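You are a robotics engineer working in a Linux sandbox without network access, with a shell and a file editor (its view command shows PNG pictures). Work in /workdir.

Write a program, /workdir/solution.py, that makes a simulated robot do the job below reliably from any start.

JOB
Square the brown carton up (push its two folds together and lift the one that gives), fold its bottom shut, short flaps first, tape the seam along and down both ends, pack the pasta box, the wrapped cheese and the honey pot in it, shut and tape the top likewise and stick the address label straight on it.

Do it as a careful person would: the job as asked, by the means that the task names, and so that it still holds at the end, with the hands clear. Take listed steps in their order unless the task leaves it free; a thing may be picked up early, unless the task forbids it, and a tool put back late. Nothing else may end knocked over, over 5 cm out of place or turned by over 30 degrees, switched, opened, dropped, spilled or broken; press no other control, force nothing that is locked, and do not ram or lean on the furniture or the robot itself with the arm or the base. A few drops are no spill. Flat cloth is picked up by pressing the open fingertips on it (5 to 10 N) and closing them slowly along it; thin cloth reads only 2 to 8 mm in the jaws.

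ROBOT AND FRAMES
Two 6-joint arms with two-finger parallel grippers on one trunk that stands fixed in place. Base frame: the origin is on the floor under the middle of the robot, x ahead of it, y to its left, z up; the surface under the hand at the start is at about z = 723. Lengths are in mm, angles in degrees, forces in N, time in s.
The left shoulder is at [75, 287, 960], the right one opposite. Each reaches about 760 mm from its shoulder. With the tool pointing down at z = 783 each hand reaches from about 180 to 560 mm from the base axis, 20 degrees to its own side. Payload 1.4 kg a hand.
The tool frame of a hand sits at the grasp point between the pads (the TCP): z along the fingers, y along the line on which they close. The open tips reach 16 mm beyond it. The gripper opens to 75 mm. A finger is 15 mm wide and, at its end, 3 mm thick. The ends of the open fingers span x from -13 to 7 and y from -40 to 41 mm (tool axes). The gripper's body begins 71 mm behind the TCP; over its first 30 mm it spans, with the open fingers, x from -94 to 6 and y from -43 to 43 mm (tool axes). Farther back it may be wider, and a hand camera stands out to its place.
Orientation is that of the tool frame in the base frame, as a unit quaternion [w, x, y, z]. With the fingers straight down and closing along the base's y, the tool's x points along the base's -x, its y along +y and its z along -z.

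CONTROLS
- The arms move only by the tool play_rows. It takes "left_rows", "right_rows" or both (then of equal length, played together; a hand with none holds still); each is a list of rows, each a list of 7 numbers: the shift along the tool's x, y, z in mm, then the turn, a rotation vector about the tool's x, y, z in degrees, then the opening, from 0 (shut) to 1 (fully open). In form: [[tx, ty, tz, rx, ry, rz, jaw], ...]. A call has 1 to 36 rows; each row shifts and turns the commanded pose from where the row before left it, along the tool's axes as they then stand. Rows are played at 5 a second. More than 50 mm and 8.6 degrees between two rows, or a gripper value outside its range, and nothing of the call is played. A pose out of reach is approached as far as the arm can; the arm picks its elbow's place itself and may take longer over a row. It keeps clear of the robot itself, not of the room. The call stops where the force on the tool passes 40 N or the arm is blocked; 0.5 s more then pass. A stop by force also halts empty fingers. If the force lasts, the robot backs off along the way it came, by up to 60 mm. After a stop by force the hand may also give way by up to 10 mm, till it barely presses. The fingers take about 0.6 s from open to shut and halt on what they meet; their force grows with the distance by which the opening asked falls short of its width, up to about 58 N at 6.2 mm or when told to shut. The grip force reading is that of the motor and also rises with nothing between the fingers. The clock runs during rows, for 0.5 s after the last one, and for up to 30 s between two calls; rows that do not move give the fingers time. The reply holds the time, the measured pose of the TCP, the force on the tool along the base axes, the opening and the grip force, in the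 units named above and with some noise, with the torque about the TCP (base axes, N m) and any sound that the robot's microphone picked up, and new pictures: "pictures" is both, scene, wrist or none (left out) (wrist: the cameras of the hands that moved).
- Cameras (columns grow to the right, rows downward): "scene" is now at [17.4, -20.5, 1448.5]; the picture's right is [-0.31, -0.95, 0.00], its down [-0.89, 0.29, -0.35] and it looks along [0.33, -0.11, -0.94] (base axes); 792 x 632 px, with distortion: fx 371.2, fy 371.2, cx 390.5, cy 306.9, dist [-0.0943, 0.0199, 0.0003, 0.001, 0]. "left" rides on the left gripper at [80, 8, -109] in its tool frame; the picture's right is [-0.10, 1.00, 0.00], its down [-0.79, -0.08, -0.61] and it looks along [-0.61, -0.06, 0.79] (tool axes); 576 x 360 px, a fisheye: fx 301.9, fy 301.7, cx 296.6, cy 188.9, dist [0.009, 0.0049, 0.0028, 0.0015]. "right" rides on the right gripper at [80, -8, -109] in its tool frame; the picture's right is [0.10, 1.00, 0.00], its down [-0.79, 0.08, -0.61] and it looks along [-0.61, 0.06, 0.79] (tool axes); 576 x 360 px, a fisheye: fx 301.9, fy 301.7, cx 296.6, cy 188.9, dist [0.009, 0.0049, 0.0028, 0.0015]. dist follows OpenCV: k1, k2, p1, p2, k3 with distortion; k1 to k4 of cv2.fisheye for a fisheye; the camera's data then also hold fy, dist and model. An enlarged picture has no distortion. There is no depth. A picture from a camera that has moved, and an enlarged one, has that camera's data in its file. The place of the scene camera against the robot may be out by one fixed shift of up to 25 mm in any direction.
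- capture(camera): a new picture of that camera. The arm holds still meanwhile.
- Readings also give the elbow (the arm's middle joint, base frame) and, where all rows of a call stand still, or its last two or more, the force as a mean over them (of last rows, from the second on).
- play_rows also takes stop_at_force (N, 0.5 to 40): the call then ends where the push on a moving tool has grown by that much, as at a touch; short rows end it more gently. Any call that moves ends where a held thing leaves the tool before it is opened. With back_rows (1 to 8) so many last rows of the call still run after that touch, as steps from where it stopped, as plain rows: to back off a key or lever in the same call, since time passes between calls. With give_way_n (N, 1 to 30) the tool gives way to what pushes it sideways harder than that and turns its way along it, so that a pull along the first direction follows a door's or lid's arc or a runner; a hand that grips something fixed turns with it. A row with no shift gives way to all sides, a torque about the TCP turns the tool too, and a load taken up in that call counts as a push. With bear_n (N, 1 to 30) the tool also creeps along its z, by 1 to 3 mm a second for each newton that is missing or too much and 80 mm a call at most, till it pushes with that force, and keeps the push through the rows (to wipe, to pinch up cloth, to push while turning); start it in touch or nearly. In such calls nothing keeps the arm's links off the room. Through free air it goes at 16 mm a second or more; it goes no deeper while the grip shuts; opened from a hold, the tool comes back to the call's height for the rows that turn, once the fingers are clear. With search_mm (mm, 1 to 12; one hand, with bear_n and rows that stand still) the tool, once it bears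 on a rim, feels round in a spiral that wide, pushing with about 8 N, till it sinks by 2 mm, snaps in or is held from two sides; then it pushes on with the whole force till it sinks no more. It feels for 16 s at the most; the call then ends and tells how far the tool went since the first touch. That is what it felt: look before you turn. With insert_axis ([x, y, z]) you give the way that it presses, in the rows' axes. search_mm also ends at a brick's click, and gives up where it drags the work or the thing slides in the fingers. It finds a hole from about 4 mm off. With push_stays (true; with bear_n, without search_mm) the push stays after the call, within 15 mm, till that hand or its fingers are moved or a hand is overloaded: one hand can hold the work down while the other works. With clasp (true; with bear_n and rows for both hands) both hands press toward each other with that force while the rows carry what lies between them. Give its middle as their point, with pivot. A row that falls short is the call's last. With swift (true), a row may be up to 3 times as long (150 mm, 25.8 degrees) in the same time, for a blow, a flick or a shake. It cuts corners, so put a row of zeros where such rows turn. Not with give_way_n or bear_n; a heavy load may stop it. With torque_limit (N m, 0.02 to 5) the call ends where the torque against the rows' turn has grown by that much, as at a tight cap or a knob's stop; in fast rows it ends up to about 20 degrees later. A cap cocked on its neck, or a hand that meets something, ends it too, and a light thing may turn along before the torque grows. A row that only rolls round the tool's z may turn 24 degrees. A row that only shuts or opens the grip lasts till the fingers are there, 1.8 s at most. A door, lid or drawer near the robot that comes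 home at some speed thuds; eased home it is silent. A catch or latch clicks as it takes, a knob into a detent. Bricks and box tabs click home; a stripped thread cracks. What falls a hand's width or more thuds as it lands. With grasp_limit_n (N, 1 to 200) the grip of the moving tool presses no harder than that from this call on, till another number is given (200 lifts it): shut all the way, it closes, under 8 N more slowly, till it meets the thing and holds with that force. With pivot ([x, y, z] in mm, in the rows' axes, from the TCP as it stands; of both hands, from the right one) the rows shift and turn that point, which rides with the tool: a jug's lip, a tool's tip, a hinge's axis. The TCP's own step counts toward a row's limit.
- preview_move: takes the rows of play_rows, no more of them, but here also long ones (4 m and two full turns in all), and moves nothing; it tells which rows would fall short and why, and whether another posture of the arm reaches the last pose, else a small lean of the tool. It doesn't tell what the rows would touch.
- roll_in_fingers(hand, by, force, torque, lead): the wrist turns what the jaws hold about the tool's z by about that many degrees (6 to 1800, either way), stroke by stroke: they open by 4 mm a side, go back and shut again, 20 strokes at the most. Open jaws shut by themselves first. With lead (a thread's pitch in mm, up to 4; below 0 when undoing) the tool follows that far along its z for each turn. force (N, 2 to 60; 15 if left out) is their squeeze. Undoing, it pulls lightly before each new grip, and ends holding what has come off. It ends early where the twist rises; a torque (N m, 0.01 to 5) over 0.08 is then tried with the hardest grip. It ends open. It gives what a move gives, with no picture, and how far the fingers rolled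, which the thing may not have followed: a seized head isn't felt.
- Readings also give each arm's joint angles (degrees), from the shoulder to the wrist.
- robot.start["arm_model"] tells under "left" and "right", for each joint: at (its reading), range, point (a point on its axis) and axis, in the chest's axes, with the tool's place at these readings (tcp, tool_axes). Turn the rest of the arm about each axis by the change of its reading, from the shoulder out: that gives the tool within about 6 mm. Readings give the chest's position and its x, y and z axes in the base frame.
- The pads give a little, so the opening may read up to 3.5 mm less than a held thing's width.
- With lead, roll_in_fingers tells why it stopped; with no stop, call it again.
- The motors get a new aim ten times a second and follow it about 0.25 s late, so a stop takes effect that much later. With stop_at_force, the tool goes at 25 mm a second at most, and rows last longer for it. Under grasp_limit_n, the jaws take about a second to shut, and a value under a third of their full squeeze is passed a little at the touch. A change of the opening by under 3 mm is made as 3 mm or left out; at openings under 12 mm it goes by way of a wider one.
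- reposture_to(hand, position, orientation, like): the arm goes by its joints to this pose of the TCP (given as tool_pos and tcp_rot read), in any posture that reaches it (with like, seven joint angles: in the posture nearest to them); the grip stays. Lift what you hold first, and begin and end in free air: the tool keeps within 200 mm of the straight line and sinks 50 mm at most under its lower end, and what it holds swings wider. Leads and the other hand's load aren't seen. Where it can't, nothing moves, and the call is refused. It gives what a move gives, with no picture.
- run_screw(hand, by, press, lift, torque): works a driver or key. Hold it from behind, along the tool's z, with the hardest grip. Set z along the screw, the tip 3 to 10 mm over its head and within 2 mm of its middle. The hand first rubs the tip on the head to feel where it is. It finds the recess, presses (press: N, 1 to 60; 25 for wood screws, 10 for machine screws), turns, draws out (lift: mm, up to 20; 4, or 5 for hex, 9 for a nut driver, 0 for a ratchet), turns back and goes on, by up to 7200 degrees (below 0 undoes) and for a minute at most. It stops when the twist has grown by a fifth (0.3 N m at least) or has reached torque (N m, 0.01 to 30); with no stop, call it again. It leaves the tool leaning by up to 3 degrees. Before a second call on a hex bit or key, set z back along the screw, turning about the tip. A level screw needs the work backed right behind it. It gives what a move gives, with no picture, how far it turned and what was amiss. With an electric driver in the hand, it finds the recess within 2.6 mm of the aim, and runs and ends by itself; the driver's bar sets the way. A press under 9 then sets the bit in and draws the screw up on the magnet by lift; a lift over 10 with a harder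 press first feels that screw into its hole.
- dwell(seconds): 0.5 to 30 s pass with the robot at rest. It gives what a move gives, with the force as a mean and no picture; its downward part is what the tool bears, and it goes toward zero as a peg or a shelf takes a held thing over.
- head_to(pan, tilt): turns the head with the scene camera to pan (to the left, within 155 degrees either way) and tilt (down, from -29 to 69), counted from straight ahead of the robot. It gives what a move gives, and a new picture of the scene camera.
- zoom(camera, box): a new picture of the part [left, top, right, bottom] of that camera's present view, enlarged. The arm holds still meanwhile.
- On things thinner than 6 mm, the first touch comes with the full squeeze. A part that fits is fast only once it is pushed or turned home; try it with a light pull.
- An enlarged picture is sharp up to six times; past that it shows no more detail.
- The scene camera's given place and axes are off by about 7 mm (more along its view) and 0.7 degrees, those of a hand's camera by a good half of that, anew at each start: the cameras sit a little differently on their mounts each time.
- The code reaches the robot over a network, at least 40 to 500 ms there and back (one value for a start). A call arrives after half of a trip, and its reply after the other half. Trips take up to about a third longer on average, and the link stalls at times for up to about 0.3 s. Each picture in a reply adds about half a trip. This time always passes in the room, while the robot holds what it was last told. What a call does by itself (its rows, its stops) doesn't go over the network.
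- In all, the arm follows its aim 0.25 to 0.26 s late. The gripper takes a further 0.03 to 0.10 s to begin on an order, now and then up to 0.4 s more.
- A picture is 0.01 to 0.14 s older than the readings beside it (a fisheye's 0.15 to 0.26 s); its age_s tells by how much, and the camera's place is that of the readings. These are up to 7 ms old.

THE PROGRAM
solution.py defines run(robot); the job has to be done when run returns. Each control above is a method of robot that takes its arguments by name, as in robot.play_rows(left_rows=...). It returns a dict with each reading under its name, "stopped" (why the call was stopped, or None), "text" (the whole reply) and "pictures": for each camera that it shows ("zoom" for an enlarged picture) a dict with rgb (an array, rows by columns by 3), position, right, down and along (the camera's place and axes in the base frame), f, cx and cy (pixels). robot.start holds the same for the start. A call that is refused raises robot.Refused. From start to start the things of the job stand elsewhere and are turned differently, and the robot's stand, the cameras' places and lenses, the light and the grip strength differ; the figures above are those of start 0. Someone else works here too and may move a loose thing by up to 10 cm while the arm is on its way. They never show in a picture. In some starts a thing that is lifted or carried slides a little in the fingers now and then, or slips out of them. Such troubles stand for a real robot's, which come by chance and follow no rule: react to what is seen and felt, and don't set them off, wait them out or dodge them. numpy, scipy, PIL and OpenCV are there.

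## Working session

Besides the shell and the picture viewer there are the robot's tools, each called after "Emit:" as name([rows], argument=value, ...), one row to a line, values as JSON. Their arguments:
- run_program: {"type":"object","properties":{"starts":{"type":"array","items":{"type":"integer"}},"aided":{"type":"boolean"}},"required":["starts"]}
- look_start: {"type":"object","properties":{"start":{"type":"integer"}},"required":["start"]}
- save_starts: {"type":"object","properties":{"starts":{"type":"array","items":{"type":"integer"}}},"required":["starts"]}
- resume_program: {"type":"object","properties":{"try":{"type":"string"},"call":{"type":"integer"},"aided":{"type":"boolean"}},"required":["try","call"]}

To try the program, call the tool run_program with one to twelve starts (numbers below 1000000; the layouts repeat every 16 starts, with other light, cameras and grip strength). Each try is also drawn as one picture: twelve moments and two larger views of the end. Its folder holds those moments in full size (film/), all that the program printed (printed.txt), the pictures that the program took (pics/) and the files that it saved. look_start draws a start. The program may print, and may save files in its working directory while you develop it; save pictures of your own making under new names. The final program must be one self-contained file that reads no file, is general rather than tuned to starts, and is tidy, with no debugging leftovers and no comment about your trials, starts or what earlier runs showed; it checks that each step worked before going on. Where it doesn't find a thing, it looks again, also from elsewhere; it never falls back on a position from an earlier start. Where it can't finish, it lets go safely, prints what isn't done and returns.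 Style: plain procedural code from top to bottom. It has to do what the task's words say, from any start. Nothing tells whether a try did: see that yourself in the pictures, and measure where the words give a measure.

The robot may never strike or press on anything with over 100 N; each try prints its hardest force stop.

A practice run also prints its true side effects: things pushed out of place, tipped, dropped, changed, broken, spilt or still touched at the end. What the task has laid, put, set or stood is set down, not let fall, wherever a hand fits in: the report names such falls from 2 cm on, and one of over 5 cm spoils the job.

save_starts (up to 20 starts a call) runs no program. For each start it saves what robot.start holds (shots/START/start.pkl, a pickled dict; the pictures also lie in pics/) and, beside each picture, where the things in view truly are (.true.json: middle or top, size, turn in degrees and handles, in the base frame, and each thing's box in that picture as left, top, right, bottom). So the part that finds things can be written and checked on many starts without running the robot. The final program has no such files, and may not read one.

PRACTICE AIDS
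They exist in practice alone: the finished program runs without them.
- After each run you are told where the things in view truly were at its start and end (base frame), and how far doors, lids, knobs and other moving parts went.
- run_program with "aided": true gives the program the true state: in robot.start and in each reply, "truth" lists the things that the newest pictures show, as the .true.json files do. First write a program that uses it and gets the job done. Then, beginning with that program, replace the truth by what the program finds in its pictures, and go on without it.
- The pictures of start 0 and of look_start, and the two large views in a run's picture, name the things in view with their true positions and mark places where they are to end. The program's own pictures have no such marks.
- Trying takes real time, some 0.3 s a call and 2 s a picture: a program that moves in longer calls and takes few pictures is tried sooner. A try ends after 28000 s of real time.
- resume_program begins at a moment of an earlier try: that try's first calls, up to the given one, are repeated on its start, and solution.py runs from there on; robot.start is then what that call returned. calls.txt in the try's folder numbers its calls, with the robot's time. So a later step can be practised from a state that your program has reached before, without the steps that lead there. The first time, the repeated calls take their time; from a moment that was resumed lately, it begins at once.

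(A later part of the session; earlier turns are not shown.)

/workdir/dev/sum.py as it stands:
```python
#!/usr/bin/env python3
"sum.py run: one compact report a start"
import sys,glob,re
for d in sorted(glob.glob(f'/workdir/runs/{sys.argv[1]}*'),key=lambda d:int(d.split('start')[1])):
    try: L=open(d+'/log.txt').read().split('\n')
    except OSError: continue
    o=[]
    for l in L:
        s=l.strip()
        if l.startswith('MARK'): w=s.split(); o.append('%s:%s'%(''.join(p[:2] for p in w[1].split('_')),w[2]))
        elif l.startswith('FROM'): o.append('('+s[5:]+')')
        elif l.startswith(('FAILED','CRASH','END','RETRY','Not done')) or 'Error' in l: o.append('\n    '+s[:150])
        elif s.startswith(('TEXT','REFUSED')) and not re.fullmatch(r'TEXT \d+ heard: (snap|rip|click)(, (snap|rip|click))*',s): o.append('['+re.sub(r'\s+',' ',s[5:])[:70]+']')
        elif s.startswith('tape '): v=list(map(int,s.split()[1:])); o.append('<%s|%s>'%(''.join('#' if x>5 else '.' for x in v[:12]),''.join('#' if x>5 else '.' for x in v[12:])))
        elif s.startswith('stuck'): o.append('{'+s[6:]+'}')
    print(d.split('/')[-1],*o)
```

Emit:
run_program(starts=[48,50,51,52,53,54,55,56,57,61,62,63], aided=true)

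```text
start 48: the program ran to its end; ended at 609 s after 258 calls; force stops 0; side effects: none; picture: runs/107_start48/film.png
truly, at the start (base frame, mm): brown carton middle [355.0, -35.0, 725.0], turned -90.0 degrees; pasta box middle [340.0, 210.0, 750.0], turned -87.0 degrees; brown carton inside top [310.0, -35.0, 806.0], turned -90.0 degrees; wrapped cheese middle [230.0, 200.0, 740.0], turned -147.0 degrees; honey pot middle [317.0, -559.0, 751.0], turned -86.0 degrees; address label middle [480.0, 200.0, 795.0], turned -90.0 degrees; brown carton left bottom flap middle [268.0, 5.0, 731.0], turned to 0.0 degrees (shut 90.0, open 0.0); brown carton left wall middle [355.0, 5.0, 731.0], turned to 2.0 degrees (shut 90.0, open 0.0); brown carton front bottom flap middle [264.0, -35.0, 725.0], turned to 0.0 degrees (shut 90.0, open 0.0); brown carton back bottom flap middle [264.0, -195.0, 734.0], turned to 0.0 degrees (shut 90.0, open 0.0); label feeder middle [506.0, 200.0, 757.0], turned -90.0 degrees; brown carton back wall middle [355.0, -195.0, 734.0], turned to 178.0 degrees (shut 90.0, open 0.0); brown carton left top flap middle [442.0, 5.0, 731.0], turned to 0.0 degrees (shut 90.0, open 0.0); brown carton front top flap middle [446.0, -35.0, 725.0], turned to 0.0 degrees (shut 90.0, open 0.0); brown carton back top flap middle [446.0, -195.0, 734.0], turned to 0.0 degrees (shut 90.0, open 0.0); red tape gun middle [358.0, -420.0, 749.0], turned 0.0 degrees
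truly, at the end (base frame, mm): brown carton middle [384.0, 47.0, 854.0], turned -172.0 degrees; pasta box middle [340.0, 210.0, 750.0], turned -87.0 degrees; brown carton inside top [395.0, -34.0, 899.0], turned -172.0 degrees; wrapped cheese middle [230.0, 200.0, 740.0], turned -147.0 degrees; honey pot middle [317.0, -559.0, 751.0], turned -86.0 degrees; address label middle [480.0, 200.0, 795.0], turned -90.0 degrees; red tape gun middle [358.0, -420.0, 749.0], turned 0.0 degrees; carton leaflet middle [649.0, -425.0, 853.0], turned -90.0 degrees; brown carton back wall middle [407.0, -115.0, 854.0], turned to 90.1 degrees (shut 90.0, open 0.0); label feeder middle [506.0, 200.0, 757.0], turned -90.0 degrees
truly, parts that move: brown carton left bottom flap turns from 90 (shut) to 0 (open) degrees: 0 at the start, 0 to 162.8 on the way, 99.1 at the end; brown carton left wall turns from 90 (shut) to 0 (open) degrees: 2 at the start, 2 to 135 on the way, 89.9 at the end; brown carton front bottom flap turns from 90 (shut) to 0 (open) degrees: 0 at the start, 0 to 90.6 on the way, 53.5 at the end; brown carton back bottom flap turns from 90 (shut) to 0 (open) degrees: 0 at the start, -4.5 to 90.6 on the way, 53.5 at the end; brown carton back wall turns from 90 (shut) to 0 (open) degrees: 178 at the start, 45 to 178 on the way, 90.1 at the end; brown carton left top flap turns from 90 (shut) to 0 (open) degrees: 0 at the start, 0 to 0 on the way, 0 at the end; brown carton front top flap turns from 90 (shut) to 0 (open) degrees: 0 at the start, -4.8 to 3.7 on the way, 0.2 at the end; brown carton back top flap turns from 90 (shut) to 0 (open) degrees: 0 at the start, 0 to 6.6 on the way, 2.6 at the end

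start 50: the program ran to its end; ended at 1379 s after 647 calls; force stops 0; side effects: none; picture: runs/107_start50/film.png
truly, at the start (base frame, mm): pasta box middle [483.0, 317.0, 750.0], turned 14.0 degrees; brown carton inside top [503.0, 112.0, 806.0], turned -116.0 degrees; wrapped cheese middle [380.0, 429.0, 740.0], turned -72.0 degrees; honey pot middle [539.0, -402.0, 751.0], turned 1.0 degrees; address label middle [729.0, 291.0, 795.0], turned -79.0 degrees; brown carton right bottom flap middle [378.0, -50.0, 728.0], turned to -0.0 degrees (shut 90.0, open 0.0); brown carton back bottom flap middle [392.0, -12.0, 734.0], turned to 0.0 degrees (shut 90.0, open 0.0); brown carton left bottom flap middle [482.0, 166.0, 731.0], turned to 0.0 degrees (shut 90.0, open 0.0); brown carton front bottom flap middle [461.0, 132.0, 725.0], turned to 0.0 degrees (shut 90.0, open 0.0); brown carton back wall middle [474.0, -52.0, 734.0], turned to 178.0 degrees (shut 90.0, open 0.0); brown carton left wall middle [561.0, 128.0, 731.0], turned to 2.0 degrees (shut 90.0, open 0.0); brown carton back top flap middle [556.0, -91.0, 734.0], turned to 0.0 degrees (shut 90.0, open 0.0); brown carton left top flap middle [639.0, 90.0, 731.0], turned to 0.0 degrees (shut 90.0, open 0.0); brown carton front top flap middle [626.0, 53.0, 725.0], turned to 0.0 degrees (shut 90.0, open 0.0); red tape gun middle [519.0, -293.0, 749.0], turned -1.0 degrees
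truly, at the end (base frame, mm): brown carton middle [487.0, 127.0, 775.0], turned 14.0 degrees; pasta box middle [540.0, 1.0, 759.0], turned 14.0 degrees; wrapped cheese middle [498.0, 68.0, 750.0], turned 14.0 degrees; address label middle [495.0, 89.0, 828.0], turned -77.0 degrees; red tape gun middle [522.0, -295.0, 749.0], turned -1.0 degrees
truly, parts that move: brown carton right bottom flap turns from 90 (shut) to 0 (open) degrees: -0 at the start, -1.1 to 163.1 on the way, 89.7 at the end; brown carton back bottom flap turns from 90 (shut) to 0 (open) degrees: 0 at the start, -5.1 to 90.9 on the way, 90 at the end; brown carton left bottom flap turns from 90 (shut) to 0 (open) degrees: 0 at the start, -1.4 to 161 on the way, 89.7 at the end; brown carton front bottom flap turns from 90 (shut) to 0 (open) degrees: 0 at the start, 0 to 90.9 on the way, 90 at the end; brown carton back wall turns from 90 (shut) to 0 (open) degrees: 178 at the start, 45 to 178 on the way, 90.2 at the end; brown carton left wall turns from 90 (shut) to 0 (open) degrees: 2 at the start, 2 to 135 on the way, 89.8 at the end; brown carton back top flap turns from 90 (shut) to 0 (open) degrees: 0 at the start, -51.5 to 90.3 on the way, 90.1 at the end; brown carton left top flap turns from 90 (shut) to 0 (open) degrees: 0 at the start, -3.4 to 163.7 on the way, 100 at the end

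start 51: the program ran to its end; ended at 4207 s after 2145 calls; force stops 1, the hardest at 40 N; side effects: none; picture: runs/107_start51/film.png
truly, at the start (base frame, mm): pasta box middle [572.0, 415.0, 750.0], turned 106.0 degrees; brown carton inside top [463.0, 145.0, 806.0], turned -100.0 degrees; wrapped cheese middle [368.0, 443.0, 740.0], turned 52.0 degrees; honey pot middle [415.0, -390.0, 751.0], turned -172.0 degrees; address label middle [760.0, 305.0, 795.0], turned -84.0 degrees; brown carton back bottom flap middle [388.0, -4.0, 734.0], turned to 0.0 degrees (shut 90.0, open 0.0); brown carton left bottom flap middle [428.0, 192.0, 731.0], turned to 0.0 degrees (shut 90.0, open 0.0); brown carton front bottom flap middle [417.0, 153.0, 725.0], turned to 0.0 degrees (shut 90.0, open 0.0); brown carton back wall middle [478.0, -21.0, 734.0], turned to 178.0 degrees (shut 90.0, open 0.0); brown carton left wall middle [514.0, 176.0, 731.0], turned to 2.0 degrees (shut 90.0, open 0.0); brown carton back top flap middle [568.0, -37.0, 734.0], turned to 0.0 degrees (shut 90.0, open 0.0); brown carton left top flap middle [600.0, 161.0, 731.0], turned to 0.0 degrees (shut 90.0, open 0.0); red tape gun middle [524.0, -251.0, 749.0], turned -4.0 degrees; brown carton front top flap middle [596.0, 120.0, 725.0], turned to 0.0 degrees (shut 90.0, open 0.0)
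truly, at the end (base frame, mm): brown carton middle [490.0, 138.0, 775.0], turned 17.0 degrees; pasta box middle [545.0, 13.0, 759.0], turned 16.0 degrees; wrapped cheese middle [504.0, 80.0, 750.0], turned 17.0 degrees; address label middle [760.0, 305.0, 795.0], turned -84.0 degrees; red tape gun middle [524.0, -253.0, 749.0], turned -4.0 degrees
truly, parts that move: brown carton back bottom flap turns from 90 (shut) to 0 (open) degrees: 0 at the start, -5 to 90.6 on the way, 90 at the end; brown carton left bottom flap turns from 90 (shut) to 0 (open) degrees: 0 at the start, 0 to 161.7 on the way, 89.7 at the end; brown carton front bottom flap turns from 90 (shut) to 0 (open) degrees: 0 at the start, 0 to 90.6 on the way, 90 at the end; brown carton back wall turns from 90 (shut) to 0 (open) degrees: 178 at the start, 45 to 178 on the way, 88.3 at the end; brown carton left wall turns from 90 (shut) to 0 (open) degrees: 2 at the start, 2 to 135 on the way, 91.7 at the end; brown carton back top flap turns from 90 (shut) to 0 (open) degrees: 0 at the start, -51.7 to 90.4 on the way, 90.2 at the end; brown carton left top flap turns from 90 (shut) to 0 (open) degrees: 0 at the start, -3 to 162.5 on the way, 98.9 at the end; brown carton front top flap turns from 90 (shut) to 0 (open) degrees: 0 at the start, -52.5 to 90.5 on the way, 90.3 at the end

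start 52: the program ran to its end; ended at 1665 s after 677 calls; force stops 1, the hardest at 40 N; side effects: none; picture: runs/107_start52/film.png
truly, at the start (base frame, mm): brown carton middle [381.0, -36.0, 725.0], turned -99.0 degrees; pasta box middle [370.0, 260.0, 750.0], turned -82.0 degrees; brown carton inside top [337.0, -29.0, 806.0], turned -99.0 degrees; wrapped cheese middle [320.0, 405.0, 740.0], turned -13.0 degrees; honey pot middle [408.0, -543.0, 751.0], turned -33.0 degrees; address label middle [562.0, 274.0, 795.0], turned -70.0 degrees; brown carton back bottom flap middle [267.0, -180.0, 734.0], turned to 0.0 degrees (shut 90.0, open 0.0); brown carton front bottom flap middle [291.0, -22.0, 725.0], turned to 0.0 degrees (shut 90.0, open 0.0); brown carton back wall middle [357.0, -194.0, 734.0], turned to 178.0 degrees (shut 90.0, open 0.0); brown carton left bottom flap middle [301.0, 17.0, 731.0], turned to 0.0 degrees (shut 90.0, open 0.0); brown carton left wall middle [387.0, 4.0, 731.0], turned to 2.0 degrees (shut 90.0, open 0.0); brown carton back top flap middle [447.0, -208.0, 734.0], turned to 0.0 degrees (shut 90.0, open 0.0); brown carton front top flap middle [471.0, -50.0, 725.0], turned to 0.0 degrees (shut 90.0, open 0.0); brown carton left top flap middle [474.0, -9.0, 731.0], turned to 0.0 degrees (shut 90.0, open 0.0); red tape gun middle [398.0, -394.0, 749.0], turned 9.0 degrees
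truly, at the end (base frame, mm): brown carton middle [485.0, 80.0, 775.0], turned 14.0 degrees; pasta box middle [537.0, -47.0, 759.0], turned 14.0 degrees; wrapped cheese middle [495.0, 21.0, 750.0], turned 14.0 degrees; address label middle [495.0, 40.0, 828.0], turned -76.0 degrees; red tape gun middle [401.0, -401.0, 749.0], turned 5.0 degrees; label feeder middle [586.0, 283.0, 757.0], turned -70.0 degrees
truly, parts that move: brown carton back bottom flap turns from 90 (shut) to 0 (open) degrees: 0 at the start, -4.4 to 90.6 on the way, 90 at the end; brown carton front bottom flap turns from 90 (shut) to 0 (open) degrees: 0 at the start, 0 to 90.7 on the way, 90 at the end; brown carton back wall turns from 90 (shut) to 0 (open) degrees: 178 at the start, 45 to 178 on the way, 88.6 at the end; brown carton left bottom flap turns from 90 (shut) to 0 (open) degrees: 0 at the start, 0 to 162.1 on the way, 89.7 at the end; brown carton left wall turns from 90 (shut) to 0 (open) degrees: 2 at the start, 2 to 135 on the way, 91.4 at the end; brown carton back top flap turns from 90 (shut) to 0 (open) degrees: 0 at the start, -49 to 90.3 on the way, 90.1 at the end; brown carton front top flap turns from 90 (shut) to 0 (open) degrees: 0 at the start, -50.6 to 90.4 on the way, 90.3 at the end; brown carton left top flap turns from 90 (shut) to 0 (open) degrees: 0 at the start, -5.3 to 158.4 on the way, 96.6 at the end

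start 53: the program ran to its end; ended at 1453 s after 710 calls; force stops 1, the hardest at 40 N; side effects: none; picture: runs/107_start53/film.png
truly, at the start (base frame, mm): brown carton middle [347.0, 25.0, 725.0], turned -69.0 degrees; pasta box middle [386.0, 385.0, 750.0], turned -60.0 degrees; brown carton inside top [306.0, 9.0, 806.0], turned -69.0 degrees; wrapped cheese middle [281.0, 316.0, 740.0], turned -72.0 degrees; honey pot middle [280.0, -481.0, 751.0], turned 53.0 degrees; address label middle [569.0, 311.0, 795.0], turned -81.0 degrees; brown carton back bottom flap middle [321.0, -157.0, 734.0], turned to 0.0 degrees (shut 90.0, open 0.0); brown carton back wall middle [406.0, -124.0, 734.0], turned to 178.0 degrees (shut 90.0, open 0.0); brown carton front bottom flap middle [262.0, -8.0, 725.0], turned to 0.0 degrees (shut 90.0, open 0.0); brown carton left bottom flap middle [251.0, 30.0, 731.0], turned to 0.0 degrees (shut 90.0, open 0.0); brown carton left wall middle [333.0, 62.0, 731.0], turned to 2.0 degrees (shut 90.0, open 0.0); brown carton back top flap middle [491.0, -91.0, 734.0], turned to 0.0 degrees (shut 90.0, open 0.0); brown carton front top flap middle [432.0, 58.0, 725.0], turned to 0.0 degrees (shut 90.0, open 0.0); brown carton left top flap middle [414.0, 94.0, 731.0], turned to 0.0 degrees (shut 90.0, open 0.0); red tape gun middle [411.0, -343.0, 749.0], turned -4.0 degrees
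truly, at the end (base frame, mm): brown carton middle [492.0, 138.0, 775.0], turned 14.0 degrees; pasta box middle [542.0, 10.0, 759.0], turned 14.0 degrees; wrapped cheese middle [505.0, 79.0, 750.0], turned 14.0 degrees; address label middle [502.0, 99.0, 828.0], turned -77.0 degrees; red tape gun middle [410.0, -345.0, 749.0], turned -4.0 degrees; label feeder middle [595.0, 315.0, 757.0], turned -81.0 degrees
truly, parts that move: brown carton back bottom flap turns from 90 (shut) to 0 (open) degrees: 0 at the start, -6.3 to 90.9 on the way, 90 at the end; brown carton back wall turns from 90 (shut) to 0 (open) degrees: 178 at the start, 45 to 178 on the way, 89.5 at the end; brown carton front bottom flap turns from 90 (shut) to 0 (open) degrees: 0 at the start, 0 to 90.9 on the way, 90 at the end; brown carton left bottom flap turns from 90 (shut) to 0 (open) degrees: 0 at the start, 0 to 162.3 on the way, 89.7 at the end; brown carton left wall turns from 90 (shut) to 0 (open) degrees: 2 at the start, 2 to 135 on the way, 90.5 at the end; brown carton back top flap turns from 90 (shut) to 0 (open) degrees: 0 at the start, -50.4 to 90.3 on the way, 90.1 at the end; brown carton front top flap turns from 90 (shut) to 0 (open) degrees: 0 at the start, -51.6 to 90.4 on the way, 90.3 at the end; brown carton left top flap turns from 90 (shut) to 0 (open) degrees: 0 at the start, -3.8 to 157.3 on the way, 95.8 at the end

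start 54: the program ran to its end; ended at 1628 s after 651 calls; force stops 0; side effects: none; picture: runs/107_start54/film.png
truly, at the start (base frame, mm): brown carton middle [367.0, 33.0, 725.0], turned -83.0 degrees; pasta box middle [402.0, 379.0, 750.0], turned 109.0 degrees; brown carton inside top [323.0, 27.0, 806.0], turned -83.0 degrees; wrapped cheese middle [277.0, 313.0, 740.0], turned -92.0 degrees; honey pot middle [313.0, -483.0, 751.0], turned 83.0 degrees; address label middle [539.0, 347.0, 795.0], turned -113.0 degrees; brown carton left wall middle [362.0, 72.0, 731.0], turned to 2.0 degrees (shut 90.0, open 0.0); brown carton back bottom flap middle [295.0, -137.0, 734.0], turned to 0.0 degrees (shut 90.0, open 0.0); brown carton left bottom flap middle [276.0, 62.0, 731.0], turned to 0.0 degrees (shut 90.0, open 0.0); brown carton front bottom flap middle [277.0, 22.0, 725.0], turned to 0.0 degrees (shut 90.0, open 0.0); brown carton left top flap middle [449.0, 83.0, 731.0], turned to 0.0 degrees (shut 90.0, open 0.0); brown carton back wall middle [386.0, -126.0, 734.0], turned to 178.0 degrees (shut 90.0, open 0.0); brown carton front top flap middle [458.0, 43.0, 725.0], turned to 0.0 degrees (shut 90.0, open 0.0); label feeder middle [563.0, 337.0, 757.0], turned -113.0 degrees; brown carton back top flap middle [477.0, -115.0, 734.0], turned to 0.0 degrees (shut 90.0, open 0.0); red tape gun middle [418.0, -326.0, 749.0], turned -1.0 degrees
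truly, at the end (base frame, mm): brown carton middle [491.0, 134.0, 775.0], turned 17.0 degrees; pasta box middle [549.0, 9.0, 759.0], turned -163.0 degrees; wrapped cheese middle [507.0, 75.0, 750.0], turned -164.0 degrees; address label middle [505.0, 96.0, 828.0], turned -72.0 degrees; red tape gun middle [421.0, -326.0, 749.0], turned -1.0 degrees; label feeder middle [563.0, 337.0, 757.0], turned -113.0 degrees
truly, parts that move: brown carton left wall turns from 90 (shut) to 0 (open) degrees: 2 at the start, 2 to 135 on the way, 91.5 at the end; brown carton back bottom flap turns from 90 (shut) to 0 (open) degrees: 0 at the start, -6.2 to 90.6 on the way, 90 at the end; brown carton left bottom flap turns from 90 (shut) to 0 (open) degrees: 0 at the start, 0 to 160.5 on the way, 89.7 at the end; brown carton front bottom flap turns from 90 (shut) to 0 (open) degrees: 0 at the start, 0 to 90.7 on the way, 90 at the end; brown carton left top flap turns from 90 (shut) to 0 (open) degrees: 0 at the start, -3 to 160.8 on the way, 98.1 at the end; brown carton back wall turns from 90 (shut) to 0 (open) degrees: 178 at the start, 45 to 178 on the way, 88.5 at the end; brown carton front top flap turns from 90 (shut) to 0 (open) degrees: 0 at the start, -47 to 90.5 on the way, 90.3 at the end; brown carton back top flap turns from 90 (shut) to 0 (open) degrees: 0 at the start, -49.7 to 90.3 on the way, 90.1 at the end

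start 55: the program ran to its end; ended at 1353 s after 647 calls; force stops 0; side effects: none; picture: runs/107_start55/film.png
truly, at the start (base frame, mm): brown carton middle [317.0, 16.0, 725.0], turned -84.0 degrees; pasta box middle [403.0, 271.0, 750.0], turned 16.0 degrees; brown carton inside top [273.0, 11.0, 806.0], turned -84.0 degrees; wrapped cheese middle [271.0, 322.0, 740.0], turned -164.0 degrees; honey pot middle [339.0, -452.0, 751.0], turned 59.0 degrees; address label middle [564.0, 333.0, 795.0], turned -112.0 degrees; brown carton front bottom flap middle [226.0, 6.0, 725.0], turned to 0.0 degrees (shut 90.0, open 0.0); brown carton left bottom flap middle [226.0, 47.0, 731.0], turned to 0.0 degrees (shut 90.0, open 0.0); brown carton left wall middle [313.0, 56.0, 731.0], turned to 2.0 degrees (shut 90.0, open 0.0); brown carton back bottom flap middle [243.0, -153.0, 734.0], turned to 0.0 degrees (shut 90.0, open 0.0); brown carton back wall middle [334.0, -143.0, 734.0], turned to 178.0 degrees (shut 90.0, open 0.0); brown carton front top flap middle [408.0, 26.0, 725.0], turned to 0.0 degrees (shut 90.0, open 0.0); brown carton left top flap middle [400.0, 65.0, 731.0], turned to 0.0 degrees (shut 90.0, open 0.0); brown carton back top flap middle [425.0, -133.0, 734.0], turned to 0.0 degrees (shut 90.0, open 0.0); label feeder middle [588.0, 324.0, 757.0], turned -112.0 degrees; red tape gun middle [408.0, -320.0, 749.0], turned 0.0 degrees
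truly, at the end (base frame, mm): brown carton middle [495.0, 130.0, 775.0], turned 15.0 degrees; pasta box middle [544.0, 3.0, 759.0], turned 15.0 degrees; wrapped cheese middle [505.0, 69.0, 750.0], turned -166.0 degrees; address label middle [505.0, 91.0, 828.0], turned -76.0 degrees; red tape gun middle [412.0, -321.0, 749.0], turned -1.0 degrees; label feeder middle [588.0, 324.0, 757.0], turned -112.0 degrees
truly, parts that move: brown carton front bottom flap turns from 90 (shut) to 0 (open) degrees: 0 at the start, 0 to 91 on the way, 90 at the end; brown carton left bottom flap turns from 90 (shut) to 0 (open) degrees: 0 at the start, -1.9 to 161.3 on the way, 89.7 at the end; brown carton left wall turns from 90 (shut) to 0 (open) degrees: 2 at the start, 2 to 135 on the way, 90 at the end; brown carton back bottom flap turns from 90 (shut) to 0 (open) degrees: 0 at the start, -5.8 to 90.9 on the way, 90 at the end; brown carton back wall turns from 90 (shut) to 0 (open) degrees: 178 at the start, 45 to 178 on the way, 90 at the end; brown carton front top flap turns from 90 (shut) to 0 (open) degrees: 0 at the start, -52 to 90.7 on the way, 90.3 at the end; brown carton left top flap turns from 90 (shut) to 0 (open) degrees: 0 at the start, 0 to 163.8 on the way, 100 at the end; brown carton back top flap turns from 90 (shut) to 0 (open) degrees: 0 at the start, -49.6 to 90.3 on the way, 90.2 at the end

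start 56: the program ran to its end; ended at 1344 s after 650 calls; force stops 1, the hardest at 40 N; side effects: none; picture: runs/107_start56/film.png
truly, at the start (base frame, mm): pasta box middle [392.0, 477.0, 750.0], turned -6.0 degrees; brown carton inside top [460.0, 115.0, 806.0], turned -90.0 degrees; wrapped cheese middle [414.0, 325.0, 740.0], turned -175.0 degrees; honey pot middle [376.0, -453.0, 751.0], turned 50.0 degrees; address label middle [630.0, 350.0, 795.0], turned -90.0 degrees; brown carton left bottom flap middle [418.0, 155.0, 731.0], turned to 0.0 degrees (shut 90.0, open 0.0); brown carton back bottom flap middle [414.0, -45.0, 734.0], turned to 0.0 degrees (shut 90.0, open 0.0); brown carton front bottom flap middle [414.0, 115.0, 725.0], turned to 0.0 degrees (shut 90.0, open 0.0); brown carton left wall middle [505.0, 155.0, 731.0], turned to 2.0 degrees (shut 90.0, open 0.0); brown carton back wall middle [505.0, -45.0, 734.0], turned to 178.0 degrees (shut 90.0, open 0.0); brown carton left top flap middle [592.0, 155.0, 731.0], turned to 0.0 degrees (shut 90.0, open 0.0); brown carton front top flap middle [596.0, 115.0, 725.0], turned to 0.0 degrees (shut 90.0, open 0.0); brown carton back top flap middle [596.0, -45.0, 734.0], turned to 0.0 degrees (shut 90.0, open 0.0); red tape gun middle [508.0, -270.0, 749.0], turned 0.0 degrees; label feeder middle [656.0, 350.0, 757.0], turned -90.0 degrees
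truly, at the end (base frame, mm): brown carton middle [483.0, 138.0, 775.0], turned 15.0 degrees; pasta box middle [536.0, 11.0, 759.0], turned 15.0 degrees; wrapped cheese middle [494.0, 78.0, 750.0], turned -166.0 degrees; address label middle [494.0, 98.0, 828.0], turned -75.0 degrees; red tape gun middle [507.0, -270.0, 749.0], turned 0.0 degrees
truly, parts that move: brown carton left bottom flap turns from 90 (shut) to 0 (open) degrees: 0 at the start, 0 to 163 on the way, 89.7 at the end; brown carton back bottom flap turns from 90 (shut) to 0 (open) degrees: 0 at the start, -5 to 90.7 on the way, 90 at the end; brown carton front bottom flap turns from 90 (shut) to 0 (open) degrees: 0 at the start, 0 to 90.9 on the way, 90 at the end; brown carton left wall turns from 90 (shut) to 0 (open) degrees: 2 at the start, 2 to 135 on the way, 90.7 at the end; brown carton back wall turns from 90 (shut) to 0 (open) degrees: 178 at the start, 45 to 178 on the way, 89.3 at the end; brown carton left top flap turns from 90 (shut) to 0 (open) degrees: 0 at the start, -1.5 to 160.8 on the way, 98.1 at the end; brown carton front top flap turns from 90 (shut) to 0 (open) degrees: 0 at the start, -51.8 to 90.6 on the way, 90.2 at the end; brown carton back top flap turns from 90 (shut) to 0 (open) degrees: 0 at the start, -49.7 to 90.3 on the way, 90.1 at the end

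start 57: the program ran to its end; ended at 1553 s after 719 calls; force stops 1, the hardest at 40 N; side effects: none; picture: runs/107_start57/film.png
truly, at the start (base frame, mm): brown carton middle [466.0, 163.0, 725.0], turned -81.0 degrees; pasta box middle [534.0, 461.0, 750.0], turned 21.0 degrees; brown carton inside top [422.0, 156.0, 806.0], turned -81.0 degrees; wrapped cheese middle [392.0, 469.0, 740.0], turned 20.0 degrees; honey pot middle [387.0, -392.0, 751.0], turned -165.0 degrees; address label middle [647.0, 389.0, 795.0], turned -94.0 degrees; brown carton back bottom flap middle [401.0, -10.0, 734.0], turned to 0.0 degrees (shut 90.0, open 0.0); brown carton front bottom flap middle [376.0, 148.0, 725.0], turned to 0.0 degrees (shut 90.0, open 0.0); brown carton back wall middle [492.0, 5.0, 734.0], turned to 178.0 degrees (shut 90.0, open 0.0); brown carton left bottom flap middle [373.0, 188.0, 731.0], turned to 0.0 degrees (shut 90.0, open 0.0); brown carton left wall middle [459.0, 202.0, 731.0], turned to 2.0 degrees (shut 90.0, open 0.0); brown carton back top flap middle [582.0, 20.0, 734.0], turned to 0.0 degrees (shut 90.0, open 0.0); red tape gun middle [528.0, -228.0, 749.0], turned 1.0 degrees; brown carton front top flap middle [556.0, 178.0, 725.0], turned to 0.0 degrees (shut 90.0, open 0.0); brown carton left top flap middle [546.0, 217.0, 731.0], turned to 0.0 degrees (shut 90.0, open 0.0)
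truly, at the end (base frame, mm): brown carton middle [423.0, 113.0, 775.0], turned 15.0 degrees; pasta box middle [479.0, -13.0, 759.0], turned 15.0 degrees; wrapped cheese middle [436.0, 52.0, 750.0], turned 15.0 degrees; address label middle [430.0, 72.0, 828.0], turned -74.0 degrees
truly, parts that move: brown carton back bottom flap turns from 90 (shut) to 0 (open) degrees: 0 at the start, -5.1 to 90.9 on the way, 90 at the end; brown carton front bottom flap turns from 90 (shut) to 0 (open) degrees: 0 at the start, 0 to 90.9 on the way, 90 at the end; brown carton back wall turns from 90 (shut) to 0 (open) degrees: 178 at the start, 45 to 178 on the way, 89.7 at the end; brown carton left bottom flap turns from 90 (shut) to 0 (open) degrees: 0 at the start, 0 to 161.4 on the way, 89.7 at the end; brown carton left wall turns from 90 (shut) to 0 (open) degrees: 2 at the start, 2 to 135 on the way, 90.3 at the end; brown carton back top flap turns from 90 (shut) to 0 (open) degrees: 0 at the start, -47.1 to 90.4 on the way, 90.1 at the end; brown carton front top flap turns from 90 (shut) to 0 (open) degrees: 0 at the start, -52.4 to 90.5 on the way, 90.3 at the end; brown carton left top flap turns from 90 (shut) to 0 (open) degrees: 0 at the start, -4.2 to 161.3 on the way, 98.4 at the end

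start 61: the program ran to its end; ended at 1453 s after 680 calls; force stops 0; side effects: none; picture: runs/107_start61/film.png
truly, at the start (base frame, mm): brown carton middle [455.0, 65.0, 725.0], turned -90.0 degrees; pasta box middle [471.0, 286.0, 750.0], turned 88.0 degrees; brown carton inside top [410.0, 65.0, 806.0], turned -90.0 degrees; wrapped cheese middle [341.0, 289.0, 740.0], turned 23.0 degrees; honey pot middle [375.0, -431.0, 751.0], turned 39.0 degrees; address label middle [580.0, 300.0, 795.0], turned -90.0 degrees; brown carton back bottom flap middle [364.0, -95.0, 734.0], turned to 0.0 degrees (shut 90.0, open 0.0); brown carton back wall middle [455.0, -95.0, 734.0], turned to 178.0 degrees (shut 90.0, open 0.0); brown carton front bottom flap middle [364.0, 65.0, 725.0], turned to 0.0 degrees (shut 90.0, open 0.0); brown carton left bottom flap middle [368.0, 105.0, 731.0], turned to 0.0 degrees (shut 90.0, open 0.0); brown carton back top flap middle [546.0, -95.0, 734.0], turned to 0.0 degrees (shut 90.0, open 0.0); brown carton left wall middle [455.0, 105.0, 731.0], turned to 2.0 degrees (shut 90.0, open 0.0); red tape gun middle [459.0, -320.0, 749.0], turned 0.0 degrees; brown carton front top flap middle [546.0, 65.0, 725.0], turned to 0.0 degrees (shut 90.0, open 0.0); brown carton left top flap middle [542.0, 105.0, 731.0], turned to 0.0 degrees (shut 90.0, open 0.0)
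truly, at the end (base frame, mm): brown carton middle [482.0, 130.0, 775.0], turned 14.0 degrees; pasta box middle [535.0, 3.0, 759.0], turned -166.0 degrees; wrapped cheese middle [496.0, 70.0, 750.0], turned 14.0 degrees; address label middle [496.0, 87.0, 828.0], turned -77.0 degrees; red tape gun middle [461.0, -319.0, 749.0], turned 0.0 degrees; label feeder middle [606.0, 300.0, 757.0], turned -90.0 degrees
truly, parts that move: brown carton back bottom flap turns from 90 (shut) to 0 (open) degrees: 0 at the start, -3.9 to 90.7 on the way, 90 at the end; brown carton back wall turns from 90 (shut) to 0 (open) degrees: 178 at the start, 46 to 178 on the way, 92.4 at the end; brown carton front bottom flap turns from 90 (shut) to 0 (open) degrees: 0 at the start, 0 to 90.8 on the way, 90 at the end; brown carton left bottom flap turns from 90 (shut) to 0 (open) degrees: 0 at the start, 0 to 162.3 on the way, 89.7 at the end; brown carton back top flap turns from 90 (shut) to 0 (open) degrees: 0 at the start, -48.5 to 90.3 on the way, 90.1 at the end; brown carton left wall turns from 90 (shut) to 0 (open) degrees: 2 at the start, 2 to 134 on the way, 87.6 at the end; brown carton front top flap turns from 90 (shut) to 0 (open) degrees: 0 at the start, -53.6 to 90.5 on the way, 90.3 at the end; brown carton left top flap turns from 90 (shut) to 0 (open) degrees: 0 at the start, -3.5 to 162.1 on the way, 99 at the end

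start 62: the program ran to its end; ended at 1498 s after 644 calls; force stops 0; side effects: none; picture: runs/107_start62/film.png
truly, at the start (base frame, mm): brown carton middle [405.0, 65.0, 725.0], turned -90.0 degrees; pasta box middle [424.0, 338.0, 750.0], turned 160.0 degrees; brown carton inside top [360.0, 65.0, 806.0], turned -90.0 degrees; wrapped cheese middle [283.0, 407.0, 740.0], turned 38.0 degrees; honey pot middle [325.0, -448.0, 751.0], turned -25.0 degrees; address label middle [530.0, 300.0, 795.0], turned -90.0 degrees; brown carton back bottom flap middle [314.0, -95.0, 734.0], turned to 0.0 degrees (shut 90.0, open 0.0); brown carton back wall middle [405.0, -95.0, 734.0], turned to 178.0 degrees (shut 90.0, open 0.0); brown carton left bottom flap middle [318.0, 105.0, 731.0], turned to 0.0 degrees (shut 90.0, open 0.0); brown carton front bottom flap middle [314.0, 65.0, 725.0], turned to 0.0 degrees (shut 90.0, open 0.0); brown carton left wall middle [405.0, 105.0, 731.0], turned to 2.0 degrees (shut 90.0, open 0.0); brown carton back top flap middle [496.0, -95.0, 734.0], turned to 0.0 degrees (shut 90.0, open 0.0); brown carton left top flap middle [492.0, 105.0, 731.0], turned to 0.0 degrees (shut 90.0, open 0.0); label feeder middle [556.0, 300.0, 757.0], turned -90.0 degrees; brown carton front top flap middle [496.0, 65.0, 725.0], turned to 0.0 degrees (shut 90.0, open 0.0); red tape gun middle [408.0, -320.0, 749.0], turned 0.0 degrees
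truly, at the end (base frame, mm): brown carton middle [492.0, 133.0, 775.0], turned 16.0 degrees; pasta box middle [544.0, 7.0, 759.0], turned -164.0 degrees; wrapped cheese middle [506.0, 72.0, 750.0], turned 16.0 degrees; address label middle [502.0, 92.0, 828.0], turned -74.0 degrees; red tape gun middle [411.0, -324.0, 749.0], turned -1.0 degrees; label feeder middle [556.0, 300.0, 757.0], turned -90.0 degrees
truly, parts that move: brown carton back bottom flap turns from 90 (shut) to 0 (open) degrees: 0 at the start, -5 to 90.8 on the way, 90 at the end; brown carton back wall turns from 90 (shut) to 0 (open) degrees: 178 at the start, 45 to 178 on the way, 89.4 at the end; brown carton left bottom flap turns from 90 (shut) to 0 (open) degrees: 0 at the start, -1.3 to 161.7 on the way, 89.7 at the end; brown carton front bottom flap turns from 90 (shut) to 0 (open) degrees: 0 at the start, 0 to 90.9 on the way, 90 at the end; brown carton left wall turns from 90 (shut) to 0 (open) degrees: 2 at the start, 2 to 135 on the way, 90.6 at the end; brown carton back top flap turns from 90 (shut) to 0 (open) degrees: 0 at the start, -51.6 to 90.3 on the way, 90.1 at the end; brown carton left top flap turns from 90 (shut) to 0 (open) degrees: 0 at the start, -4.5 to 162.4 on the way, 99.1 at the end; brown carton front top flap turns from 90 (shut) to 0 (open) degrees: 0 at the start, -52.7 to 90.7 on the way, 90.3 at the end

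start 63: the program ran to its end; ended at 1660 s after 635 calls; force stops 0; side effects: none; picture: runs/107_start63/film.png
truly, at the start (base frame, mm): brown carton middle [434.0, 109.0, 725.0], turned -98.0 degrees; pasta box middle [294.0, 333.0, 750.0], turned 56.0 degrees; brown carton inside top [389.0, 115.0, 806.0], turned -98.0 degrees; wrapped cheese middle [317.0, 467.0, 740.0], turned -90.0 degrees; honey pot middle [435.0, -445.0, 751.0], turned 113.0 degrees; address label middle [511.0, 359.0, 795.0], turned -82.0 degrees; brown carton left bottom flap middle [352.0, 161.0, 731.0], turned to 0.0 degrees (shut 90.0, open 0.0); red tape gun middle [429.0, -296.0, 749.0], turned -1.0 degrees; label feeder middle [537.0, 363.0, 757.0], turned -82.0 degrees; brown carton front bottom flap middle [343.0, 121.0, 725.0], turned to 0.0 degrees (shut 90.0, open 0.0); brown carton left wall middle [439.0, 149.0, 731.0], turned to 2.0 degrees (shut 90.0, open 0.0); brown carton left top flap middle [526.0, 137.0, 731.0], turned to 0.0 degrees (shut 90.0, open 0.0); brown carton front top flap middle [524.0, 97.0, 725.0], turned to 0.0 degrees (shut 90.0, open 0.0); brown carton right bottom flap middle [320.0, -77.0, 728.0], turned to -0.0 degrees (shut 90.0, open 0.0); brown carton right wall middle [407.0, -89.0, 728.0], turned to 2.0 degrees (shut 90.0, open 0.0); brown carton right top flap middle [494.0, -101.0, 728.0], turned to -0.0 degrees (shut 90.0, open 0.0)
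truly, at the end (base frame, mm): brown carton middle [480.0, 132.0, 775.0], turned 17.0 degrees; pasta box middle [533.0, 6.0, 759.0], turned 17.0 degrees; wrapped cheese middle [495.0, 73.0, 750.0], turned -162.0 degrees; address label middle [489.0, 94.0, 828.0], turned -73.0 degrees; label feeder middle [537.0, 363.0, 757.0], turned -82.0 degrees; red tape gun middle [430.0, -296.0, 749.0], turned -2.0 degrees
truly, parts that move: brown carton left bottom flap turns from 90 (shut) to 0 (open) degrees: 0 at the start, 0 to 160.6 on the way, 89.7 at the end; brown carton front bottom flap turns from 90 (shut) to 0 (open) degrees: 0 at the start, 0 to 91 on the way, 90 at the end; brown carton left wall turns from 90 (shut) to 0 (open) degrees: 2 at the start, 2 to 135 on the way, 90.4 at the end; brown carton left top flap turns from 90 (shut) to 0 (open) degrees: 0 at the start, -5.5 to 163.2 on the way, 99.6 at the end; brown carton front top flap turns from 90 (shut) to 0 (open) degrees: 0 at the start, -54.3 to 90.6 on the way, 90.3 at the end; brown carton right bottom flap turns from 90 (shut) to 0 (open) degrees: -0 at the start, -0 to 165 on the way, 89.7 at the end; brown carton right wall turns from 90 (shut) to 0 (open) degrees: 2 at the start, 2 to 135 on the way, 90.4 at the end; brown carton right top flap turns from 90 (shut) to 0 (open) degrees: -0 at the start, -6.4 to 95.1 on the way, 90 at the end
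```

```bash
cd /workdir && python3 dev/sum.py 107 | cut -c1-600
```

```text
107_start48 ca:54 su:65 squp:115 stup:132 fobo:178 [184 right hand out of reach, approached as far as the arm can: row 2 (] [185 right hand out of reach, approached as far as the arm can: row 1 (] [186 right hand out of reach, approached as far as the arm can: row 1 (] 
    RETRY tape_seam 186 a pose was out of reach [200 right hand out of reach, approached as far as the arm can: row 2 (] [201 right hand out of reach, approached as far as the arm can: row 1 (] [202 right hand out of reach, approached as far as the arm can: row 1 (] 
    RETRY tape_seam 202 a pose was out of reach [216 right hand out of reach, approached as far as the arm can: row 2 (] [217 right hand out of reach, approached as far as the arm can: row 1 (] [218 right hand out of reach, approached as far as the arm can: row 1 (] 
    RETRY tape_seam 218 a pose was out of reach [232 right hand out of reach, approached as far as the arm can: row 2 (] [233 right hand out of reach, approached as far as the arm can: row 1 (] [234 right hand out of reach, approached as far as the arm can: row 1 (] 
    RETRY tape_seam 234 a pose was out of reach [248 right hand out of reach, approached as far as the arm can: row 2 (] [249 right hand out of reach, approached as far as the arm can: row 1 (] [250 right hand out of reach, approached as far as the arm can: row 1 (] 
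    RETRY tape_seam 250 a pose was out of reach 
    FAILED tape_bottom 257
107_start50 ca:54 su:65 squp:98 stup:115 fobo:177 <############|#######.....> tabo:288 tuov:320 pa:442 foto:492 <############|#########...> tato:602 {[-3.7  4.7  0. ] -0.8 0.80 1.00} stla:646 
    END
107_start51 ca:54 su:65 [77 stopped in row 7 (left hand): the force on the tool passed its limi] 
    RETRY square_up 77 stopped in row 7 (left hand): the force on the tool passed its limit at 40 N (the readings are from after the squp:119 stup:136 fobo:184 <############|#######.....> tabo:294 tuov:329 pa:453 foto:503 <############|#..........#> <############|#..........#> <############|#...........> 
    RETRY tape_seam 849 the tape has not taken all along <############|#..........#> <############|#..........#> <############|#..........#> <############|#..........#> 
    RETRY tape_seam 1163 the tape has not taken all along <############|#..........#> <############|#...........> <############|#...........> <############|#..........#> 
    RETRY tape_seam 1489 the tape has not taken all along <############|#...........> <############|#...........> <############|#...........> <############|#...........> 
    RETRY tape_seam 1816 the tape has not taken all along <############|#...........> <############|#...........> <############|#...........> <############|#...........> 
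    RETRY tape_seam 2140 the tape has not taken all along 
    FAILED tape_top 2144
107_start52 ca:54 su:65 [79 stopped in row 5 (left hand): the force on the tool passed its limi] 
    RETRY square_up 79 stopped in row 5 (left hand): the force on the tool passed its limit at 40 N (the readings are from after the squp:139 stup:156 fobo:205 <############|#######.....> tabo:315 tuov:349 pa:476 foto:526 <############|############> tato:634 {[1.3 3.  0. ] -0.7 0.76 1.00} stla:676 
    END
107_start53 ca:54 su:72 squp:142 stup:159 fobo:206 <############|#######.....> tabo:320 tuov:353 [371 stopped in row 7 (left hand): the force on the tool passed its lim] 
    RETRY pack 371 stopped in row 7 (left hand): the force on the tool passed its limit at 40 N (the readings are from after the pa:500 foto:552 <############|########...#> tato:666 {[0.8 3.1 0. ] -1.0 0.76 1.00} stla:709 
    END
107_start54 ca:54 su:65 squp:113 stup:130 fobo:176 <############|#######.....> tabo:289 tuov:323 pa:446 foto:495 <############|#####......#> tato:605 {[3.5 3.9 0. ] 1.1 0.70 0.92} stla:650 
    END
107_start55 ca:54 su:65 squp:100 [116 left hand out of reach, approached as far as the arm can: row 1 (r] stup:122 fobo:181 <############|#######.....> tabo:293 tuov:326 pa:446 foto:496 <############|############> tato:604 {[-2.1  3.9  0. ] -0.8 0.67 1.00} stla:646 
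    END
107_start56 ca:54 su:65 squp:100 stup:117 fobo:161 <############|#######.....> tabo:271 tuov:305 pa:430 foto:480 <############|############> tato:589 [597 stopped in row 9 (left hand): the force on the tool passed its lim] 
    RETRY stick_label 597 stopped in row 9 (left hand): the force on the tool passed its limit at 40 N (the readings are from after the {[0.9 2.3 0. ] 0.0 0.78 1.00} stla:649 
    END
107_start57 ca:54 su:65 squp:98 stup:116 fobo:166 <############|#######.....> tabo:278 tuov:313 pa:447 foto:496 [547 stopped in row 11 (left hand): the force on the tool passed its li] 
    RETRY tape_seam 547 stopped in row 11 (left hand): the force on the tool passed its limit at 40 N (the readings are from after the <####........|.....#######> [618 right hand out of reach, approached as far as the arm can: row 8 (] [619 right hand out of reach, approached as far as the arm can: row 1 (] [620 right hand out of reach, approached as far as the arm can: row 1 (] [621 right hand out of reach, approached as far as the arm can: row 1 (] [622 right hand out of reach, approached as far as the arm can: row 1 (] [623 right hand out of reach, approached as far as the arm can: row 1 (]
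    RETRY stick_label 702 a pose was out of reach {[-4.1  2.2  0. ] 1.0 0.81 1.00} stla:718 
    END
107_start61 ca:54 su:72 squp:110 stup:127 fobo:176 <############|#######.....> tabo:288 tuov:322 pa:467 foto:517 <############|###.......##> tato:633 {[-0.5 -1.1  0. ] -0.7 0.82 1.00} stla:679 
    END
107_start62 ca:54 su:65 squp:98 stup:115 fobo:174 <############|#######.....> tabo:283 tuov:317 pa:442 foto:492 <############|##########.#> tato:601 {[-1.   2.1  0. ] -0.1 0.81 1.00} stla:643 
    END
107_start63 ca:54 su:65 squp:98 stup:117 fobo:163 <############|#######.....> tabo:273 tuov:306 pa:427 foto:476 <############|#######....#> tato:588 {[-3.1  5.2  0. ] 0.1 0.77 0.96} stla:634 
    END
```

```bash
cd /workdir && sed -n '/MARK fold_bottom/,$p' runs/107_start48/log.txt | head -16 | cut -c1-260; echo; for s in 51 52; do sed -n '/MARK survey/,/MARK square_up/p' runs/107_start$s/log.txt | cut -c1-230; echo; done
```

```text
MARK fold_bottom 178 t 495 21:02
  saw tape gu 1 [ 270. -437.] 0 err [ 5. -0.] 0 0.83 0.94 118
  saw tape gu 0 [ 269. -437.] 0 err [4. 0.] -0 0.61 0.69 72
     shift [-1.   0.8  0. ]
  TEXT 184 right hand out of reach, approached as far as the arm can: row 2 (row 2: the arm would meet the robot's body; short by 5.0 mm and 0.0 degrees)
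  TEXT 185 right hand out of reach, approached as far as the arm can: row 1 (row 1: the arm would meet the robot's body; short by 14.0 mm and 0.0 degrees)
  TEXT 186 right hand out of reach, approached as far as the arm can: row 1 (row 1: the arm would meet the robot's body; short by 23.0 mm and 0.0 degrees)
RETRY tape_seam 186 a pose was out of reach
  fail #187 | [396. -34. 854.] yaw 8 wall 90 B 99 99 54 54 T 0 1 0 3
Trouble while tape_bottom: a pose was out of reach.
  carton #194 [397. -33. 854.] yaw 9 sh 0 [96. 95. 59. 52.] 0.73 0.73 c1.00 | [396. -34. 854.] yaw 8 wall 90 B 99 99 54 54 T 0 1 0 3
  saw tape gu 1 [ 270. -437.] 0 err [ 5. -0.] 0 0.83 0.93 118
  saw tape gu 0 [ 271. -437.] 0 err [6. 0.] -0 0.60 0.70 75
     shift [0.3 0.8 0. ]
  TEXT 200 right hand out of reach, approached as far as the arm can: row 2 (row 2: the arm would meet the robot's body; short by 6.0 mm and 0.0 degrees)
  TEXT 201 right hand out of reach, approached as far as the arm can: row 1 (row 1: the arm would meet the robot's body; short by 14.0 mm and 0.0 degrees)

MARK survey 65 t 151 20:55
  flat [493.  53.] -11.1 0.85 0.55 158
  folds -10 {'left': (([10., 25.,  0.]), 11), 'right': (([10., 15.,  0.]), 16)}
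  flat [493.1  52.9] -11.1 0.87 0.58 143
  sq #76 -1.0 2 7 [-1.  1. -2.] [ 7. 12.  2.] 395.7 [-8. -8.  2.] | [494.  65. 730.] yaw 80 wall 2 B 0 -0 0 0 T 0 -0 0 0
  TEXT 77 stopped in row 7 (left hand): the force on the tool passed its limit at 40 N (the readings are from after the stop); the commanded pose is now the measured one
RETRY square_up 77 stopped in row 7 (left hand): the force on the tool passed its limit at 40 N (the readings are from after the 
  fail #78 | [490.  40. 730.] yaw 81 wall 2 B 0 -0 0 0 T 0 -0 0 -0
Trouble while square_up: stopped in row 7 (left hand): the force on the tool passed its limit at 40 N (the readings are from after the stop); the commanded pose is now the measured one.
  flat [490.6  35.4] -9.6 0.79 0.50 158
  folds -10 {'left': (([10., 25.,  0.]), 18), 'right': (([10., 15.,  0.]), 14)}
  flat [490.7  35.2] -9.6 0.81 0.54 146
  sq #97 -1.0 2 7 [-2.  1. -2.] [ 5. 11.  2.] 396.8 [-8. -9.  3.] | [491.  46. 730.] yaw 81 wall 2 B 0 -0 0 0 T 0 -0 0 -0
  sq #99 -1.0 2 29 [-7. -4. -4.] [12. 19.  6.] 383.0 [ -7. -24.   2.] | [494.  48. 730.] yaw 82 wall 3 B 0 -0 0 0 T 0 -0 0 -0
  sq #101 -1.0 10 29 [-7. -4. -4.] [16. 19.  3.] 381.3 [ -5. -26.  -2.] | [496.  49. 740.] yaw 83 wall 9 B 0 -0 0 0 T 0 -0 0 0
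  sq #103 -1.0 27 12 [-3. -0. -2.] [13. 11. -2.] 384.3 [  1. -10.  -1.] | [496.  54. 761.] yaw 83 wall 25 B 0 -0 0 0 T 0 -0 0 0
  open #105 [-2.  0. -2.] [11. 30.  2.] [-8. -7. -1.] | [504. 120. 808.] yaw 82 wall 88 B 0 -0 0 0 T 0 -0 0 0
  carried #107 [465.   0. 723.] [ -9. -17.   2.] [17. 26.  2.] [5. 1. 5.] -5.6 230.3 | [475.  -6. 814.] yaw 84 wall 97 B 0 -0 0 0 T 1 -0 0 0
  alone #111 [ 3. 26. -1.] [-2. -2. 13.] | [474. -10. 806.] yaw 85 wall 89 B 0 -0 0 0 T 1 -0 0 0
  leant #114 132 [-6.  1. -8.] [-0.  5. 18.] | [478.  41. 783.] yaw 85 wall 135 B -0 -0 0 0 T 1 -0 0 0
  carton #118 [473. -16. 807.] yaw -5 sh 3 [-0.  1. -2.  0.] 0.79 0.79 c1.00 | [474. -11. 806.] yaw 85 wall 93 B -0 -0 0 0 T 1 -0 0 0
MARK square_up 119 t 285 20:58

MARK survey 65 t 150 20:55
  flat [ 378.9 -115.9] -9.2 0.89 0.59 158
  folds -10 {'left': (([10., 25.,  0.]), 18), 'right': (([10., 15.,  0.]), 11)}
  flat [ 378.9 -116. ] -9.2 0.89 0.56 149
  sq #78 -1.0 2 7 [-4.  4. -3.] [ 0. 13.  1.] 398.3 [-3. -3. -0.] | [ 370. -107.  730.] yaw 81 wall 2 B 0 -0 0 0 T 0 -0 0 0
  TEXT 79 stopped in row 5 (left hand): the force on the tool passed its limit at 40 N (the readings are from after the stop); the commanded pose is now the measured one
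RETRY square_up 79 stopped in row 5 (left hand): the force on the tool passed its limit at 40 N (the readings are from after the 
  fail #80 | [ 364. -130.  730.] yaw 87 wall 2 B 0 -0 0 0 T 0 -0 0 0
Trouble while square_up: stopped in row 5 (left hand): the force on the tool passed its limit at 40 N (the readings are from after the stop); the commanded pose is now the measured one.
  flat [ 373.3 -130.8] -3.6 0.87 0.41 158
  folds -10 {'left': (([10., 25.,  0.]), 23), 'right': (([20., 15.,  0.]), 7)}
  flat [ 373.2 -130.8] -3.6 0.86 0.47 149
  sq #101 -1.0 2 7 [-6.  4. -3.] [-3. 13. -1.] 398.9 [-2. -3.  0.] | [ 364. -122.  730.] yaw 86 wall 2 B 0 -0 0 0 T 0 -0 0 0
  sq #103 -1.0 2 29 [-7.  1. -3.] [-3. 20.  0.] 388.4 [ -0. -22.  -3.] | [ 364. -121.  730.] yaw 86 wall 2 B 0 -0 0 0 T 0 -0 0 0
  sq #105 -1.0 10 29 [-7.  1. -3.] [-3. 20. -1.] 387.1 [ -1. -23.  -2.] | [ 364. -120.  740.] yaw 86 wall 10 B 0 0 0 0 T 0 -0 0 0
  sq #107 -1.0 27 12 [-6.  3. -3.] [ 2. 14. -1.] 386.2 [ -2. -10.  -1.] | [ 368. -113.  762.] yaw 87 wall 27 B 0 0 0 0 T 0 -0 0 0
  open #109 [-6.  3. -3.] [ 1. 22.  1.] [-4. -4. -2.] | [370. -53. 808.] yaw 87 wall 85 B 0 0 0 0 T 0 -0 0 0
  carried #111 [465. -20. 723.] [ -3. -21.   7.] [ 5. 26.  3.] [-8. -3.  5.] -10.1 227.6 | [463. -38. 810.] yaw 77 wall 100 B 0 0 0 0 T 0 0 4 0
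  alone #115 [-5. 32. -2.] [-6.  1. 10.] | [458. -40. 806.] yaw 77 wall 96 B 0 0 0 0 T 0 0 1 0
  leant #118 132 [-2. -5. -8.] [ 2.  3. 15.] | [468.   6. 783.] yaw 77 wall 135 B 0 0 0 0 T 0 0 1 0
  carton #122 [463. -58. 807.] yaw -13 sh -6 [-1.  1. -2.  0.] 0.79 0.79 c1.00 | [454. -57. 806.] yaw 77 wall 84 B 0 0 0 0 T 0 0 1 0
  carried #127 [465. -20. 723.] [ -8. -21.   6.] [ 4. 20.  1.] [-8. -6. -1.] -8.9 231.1 | [454. -38. 806.] yaw 80 wall 102 B 0 0 0 0 T 0 0 1 0
  alone #131 [ 0. 17. -7.] [-4. -1.  0.] | [450. -46. 806.] yaw 81 wall 96 B 0 0 0 0 T 0 0 1 0
  leant #134 138.9 [-17. -29.  -3.] [-2. -8. 27.] | [458.   4. 783.] yaw 81 wall 135 B 0 0 0 0 T 0 0 1 0
  carton #138 [463. -40. 807.] yaw -9 sh 3 [-2. -1. -2.  0.] 0.75 0.75 c1.00 | [454. -39. 806.] yaw 81 wall 93 B 0 0 0 0 T 0 0 1 0
MARK square_up 139 t 354 20:59
```

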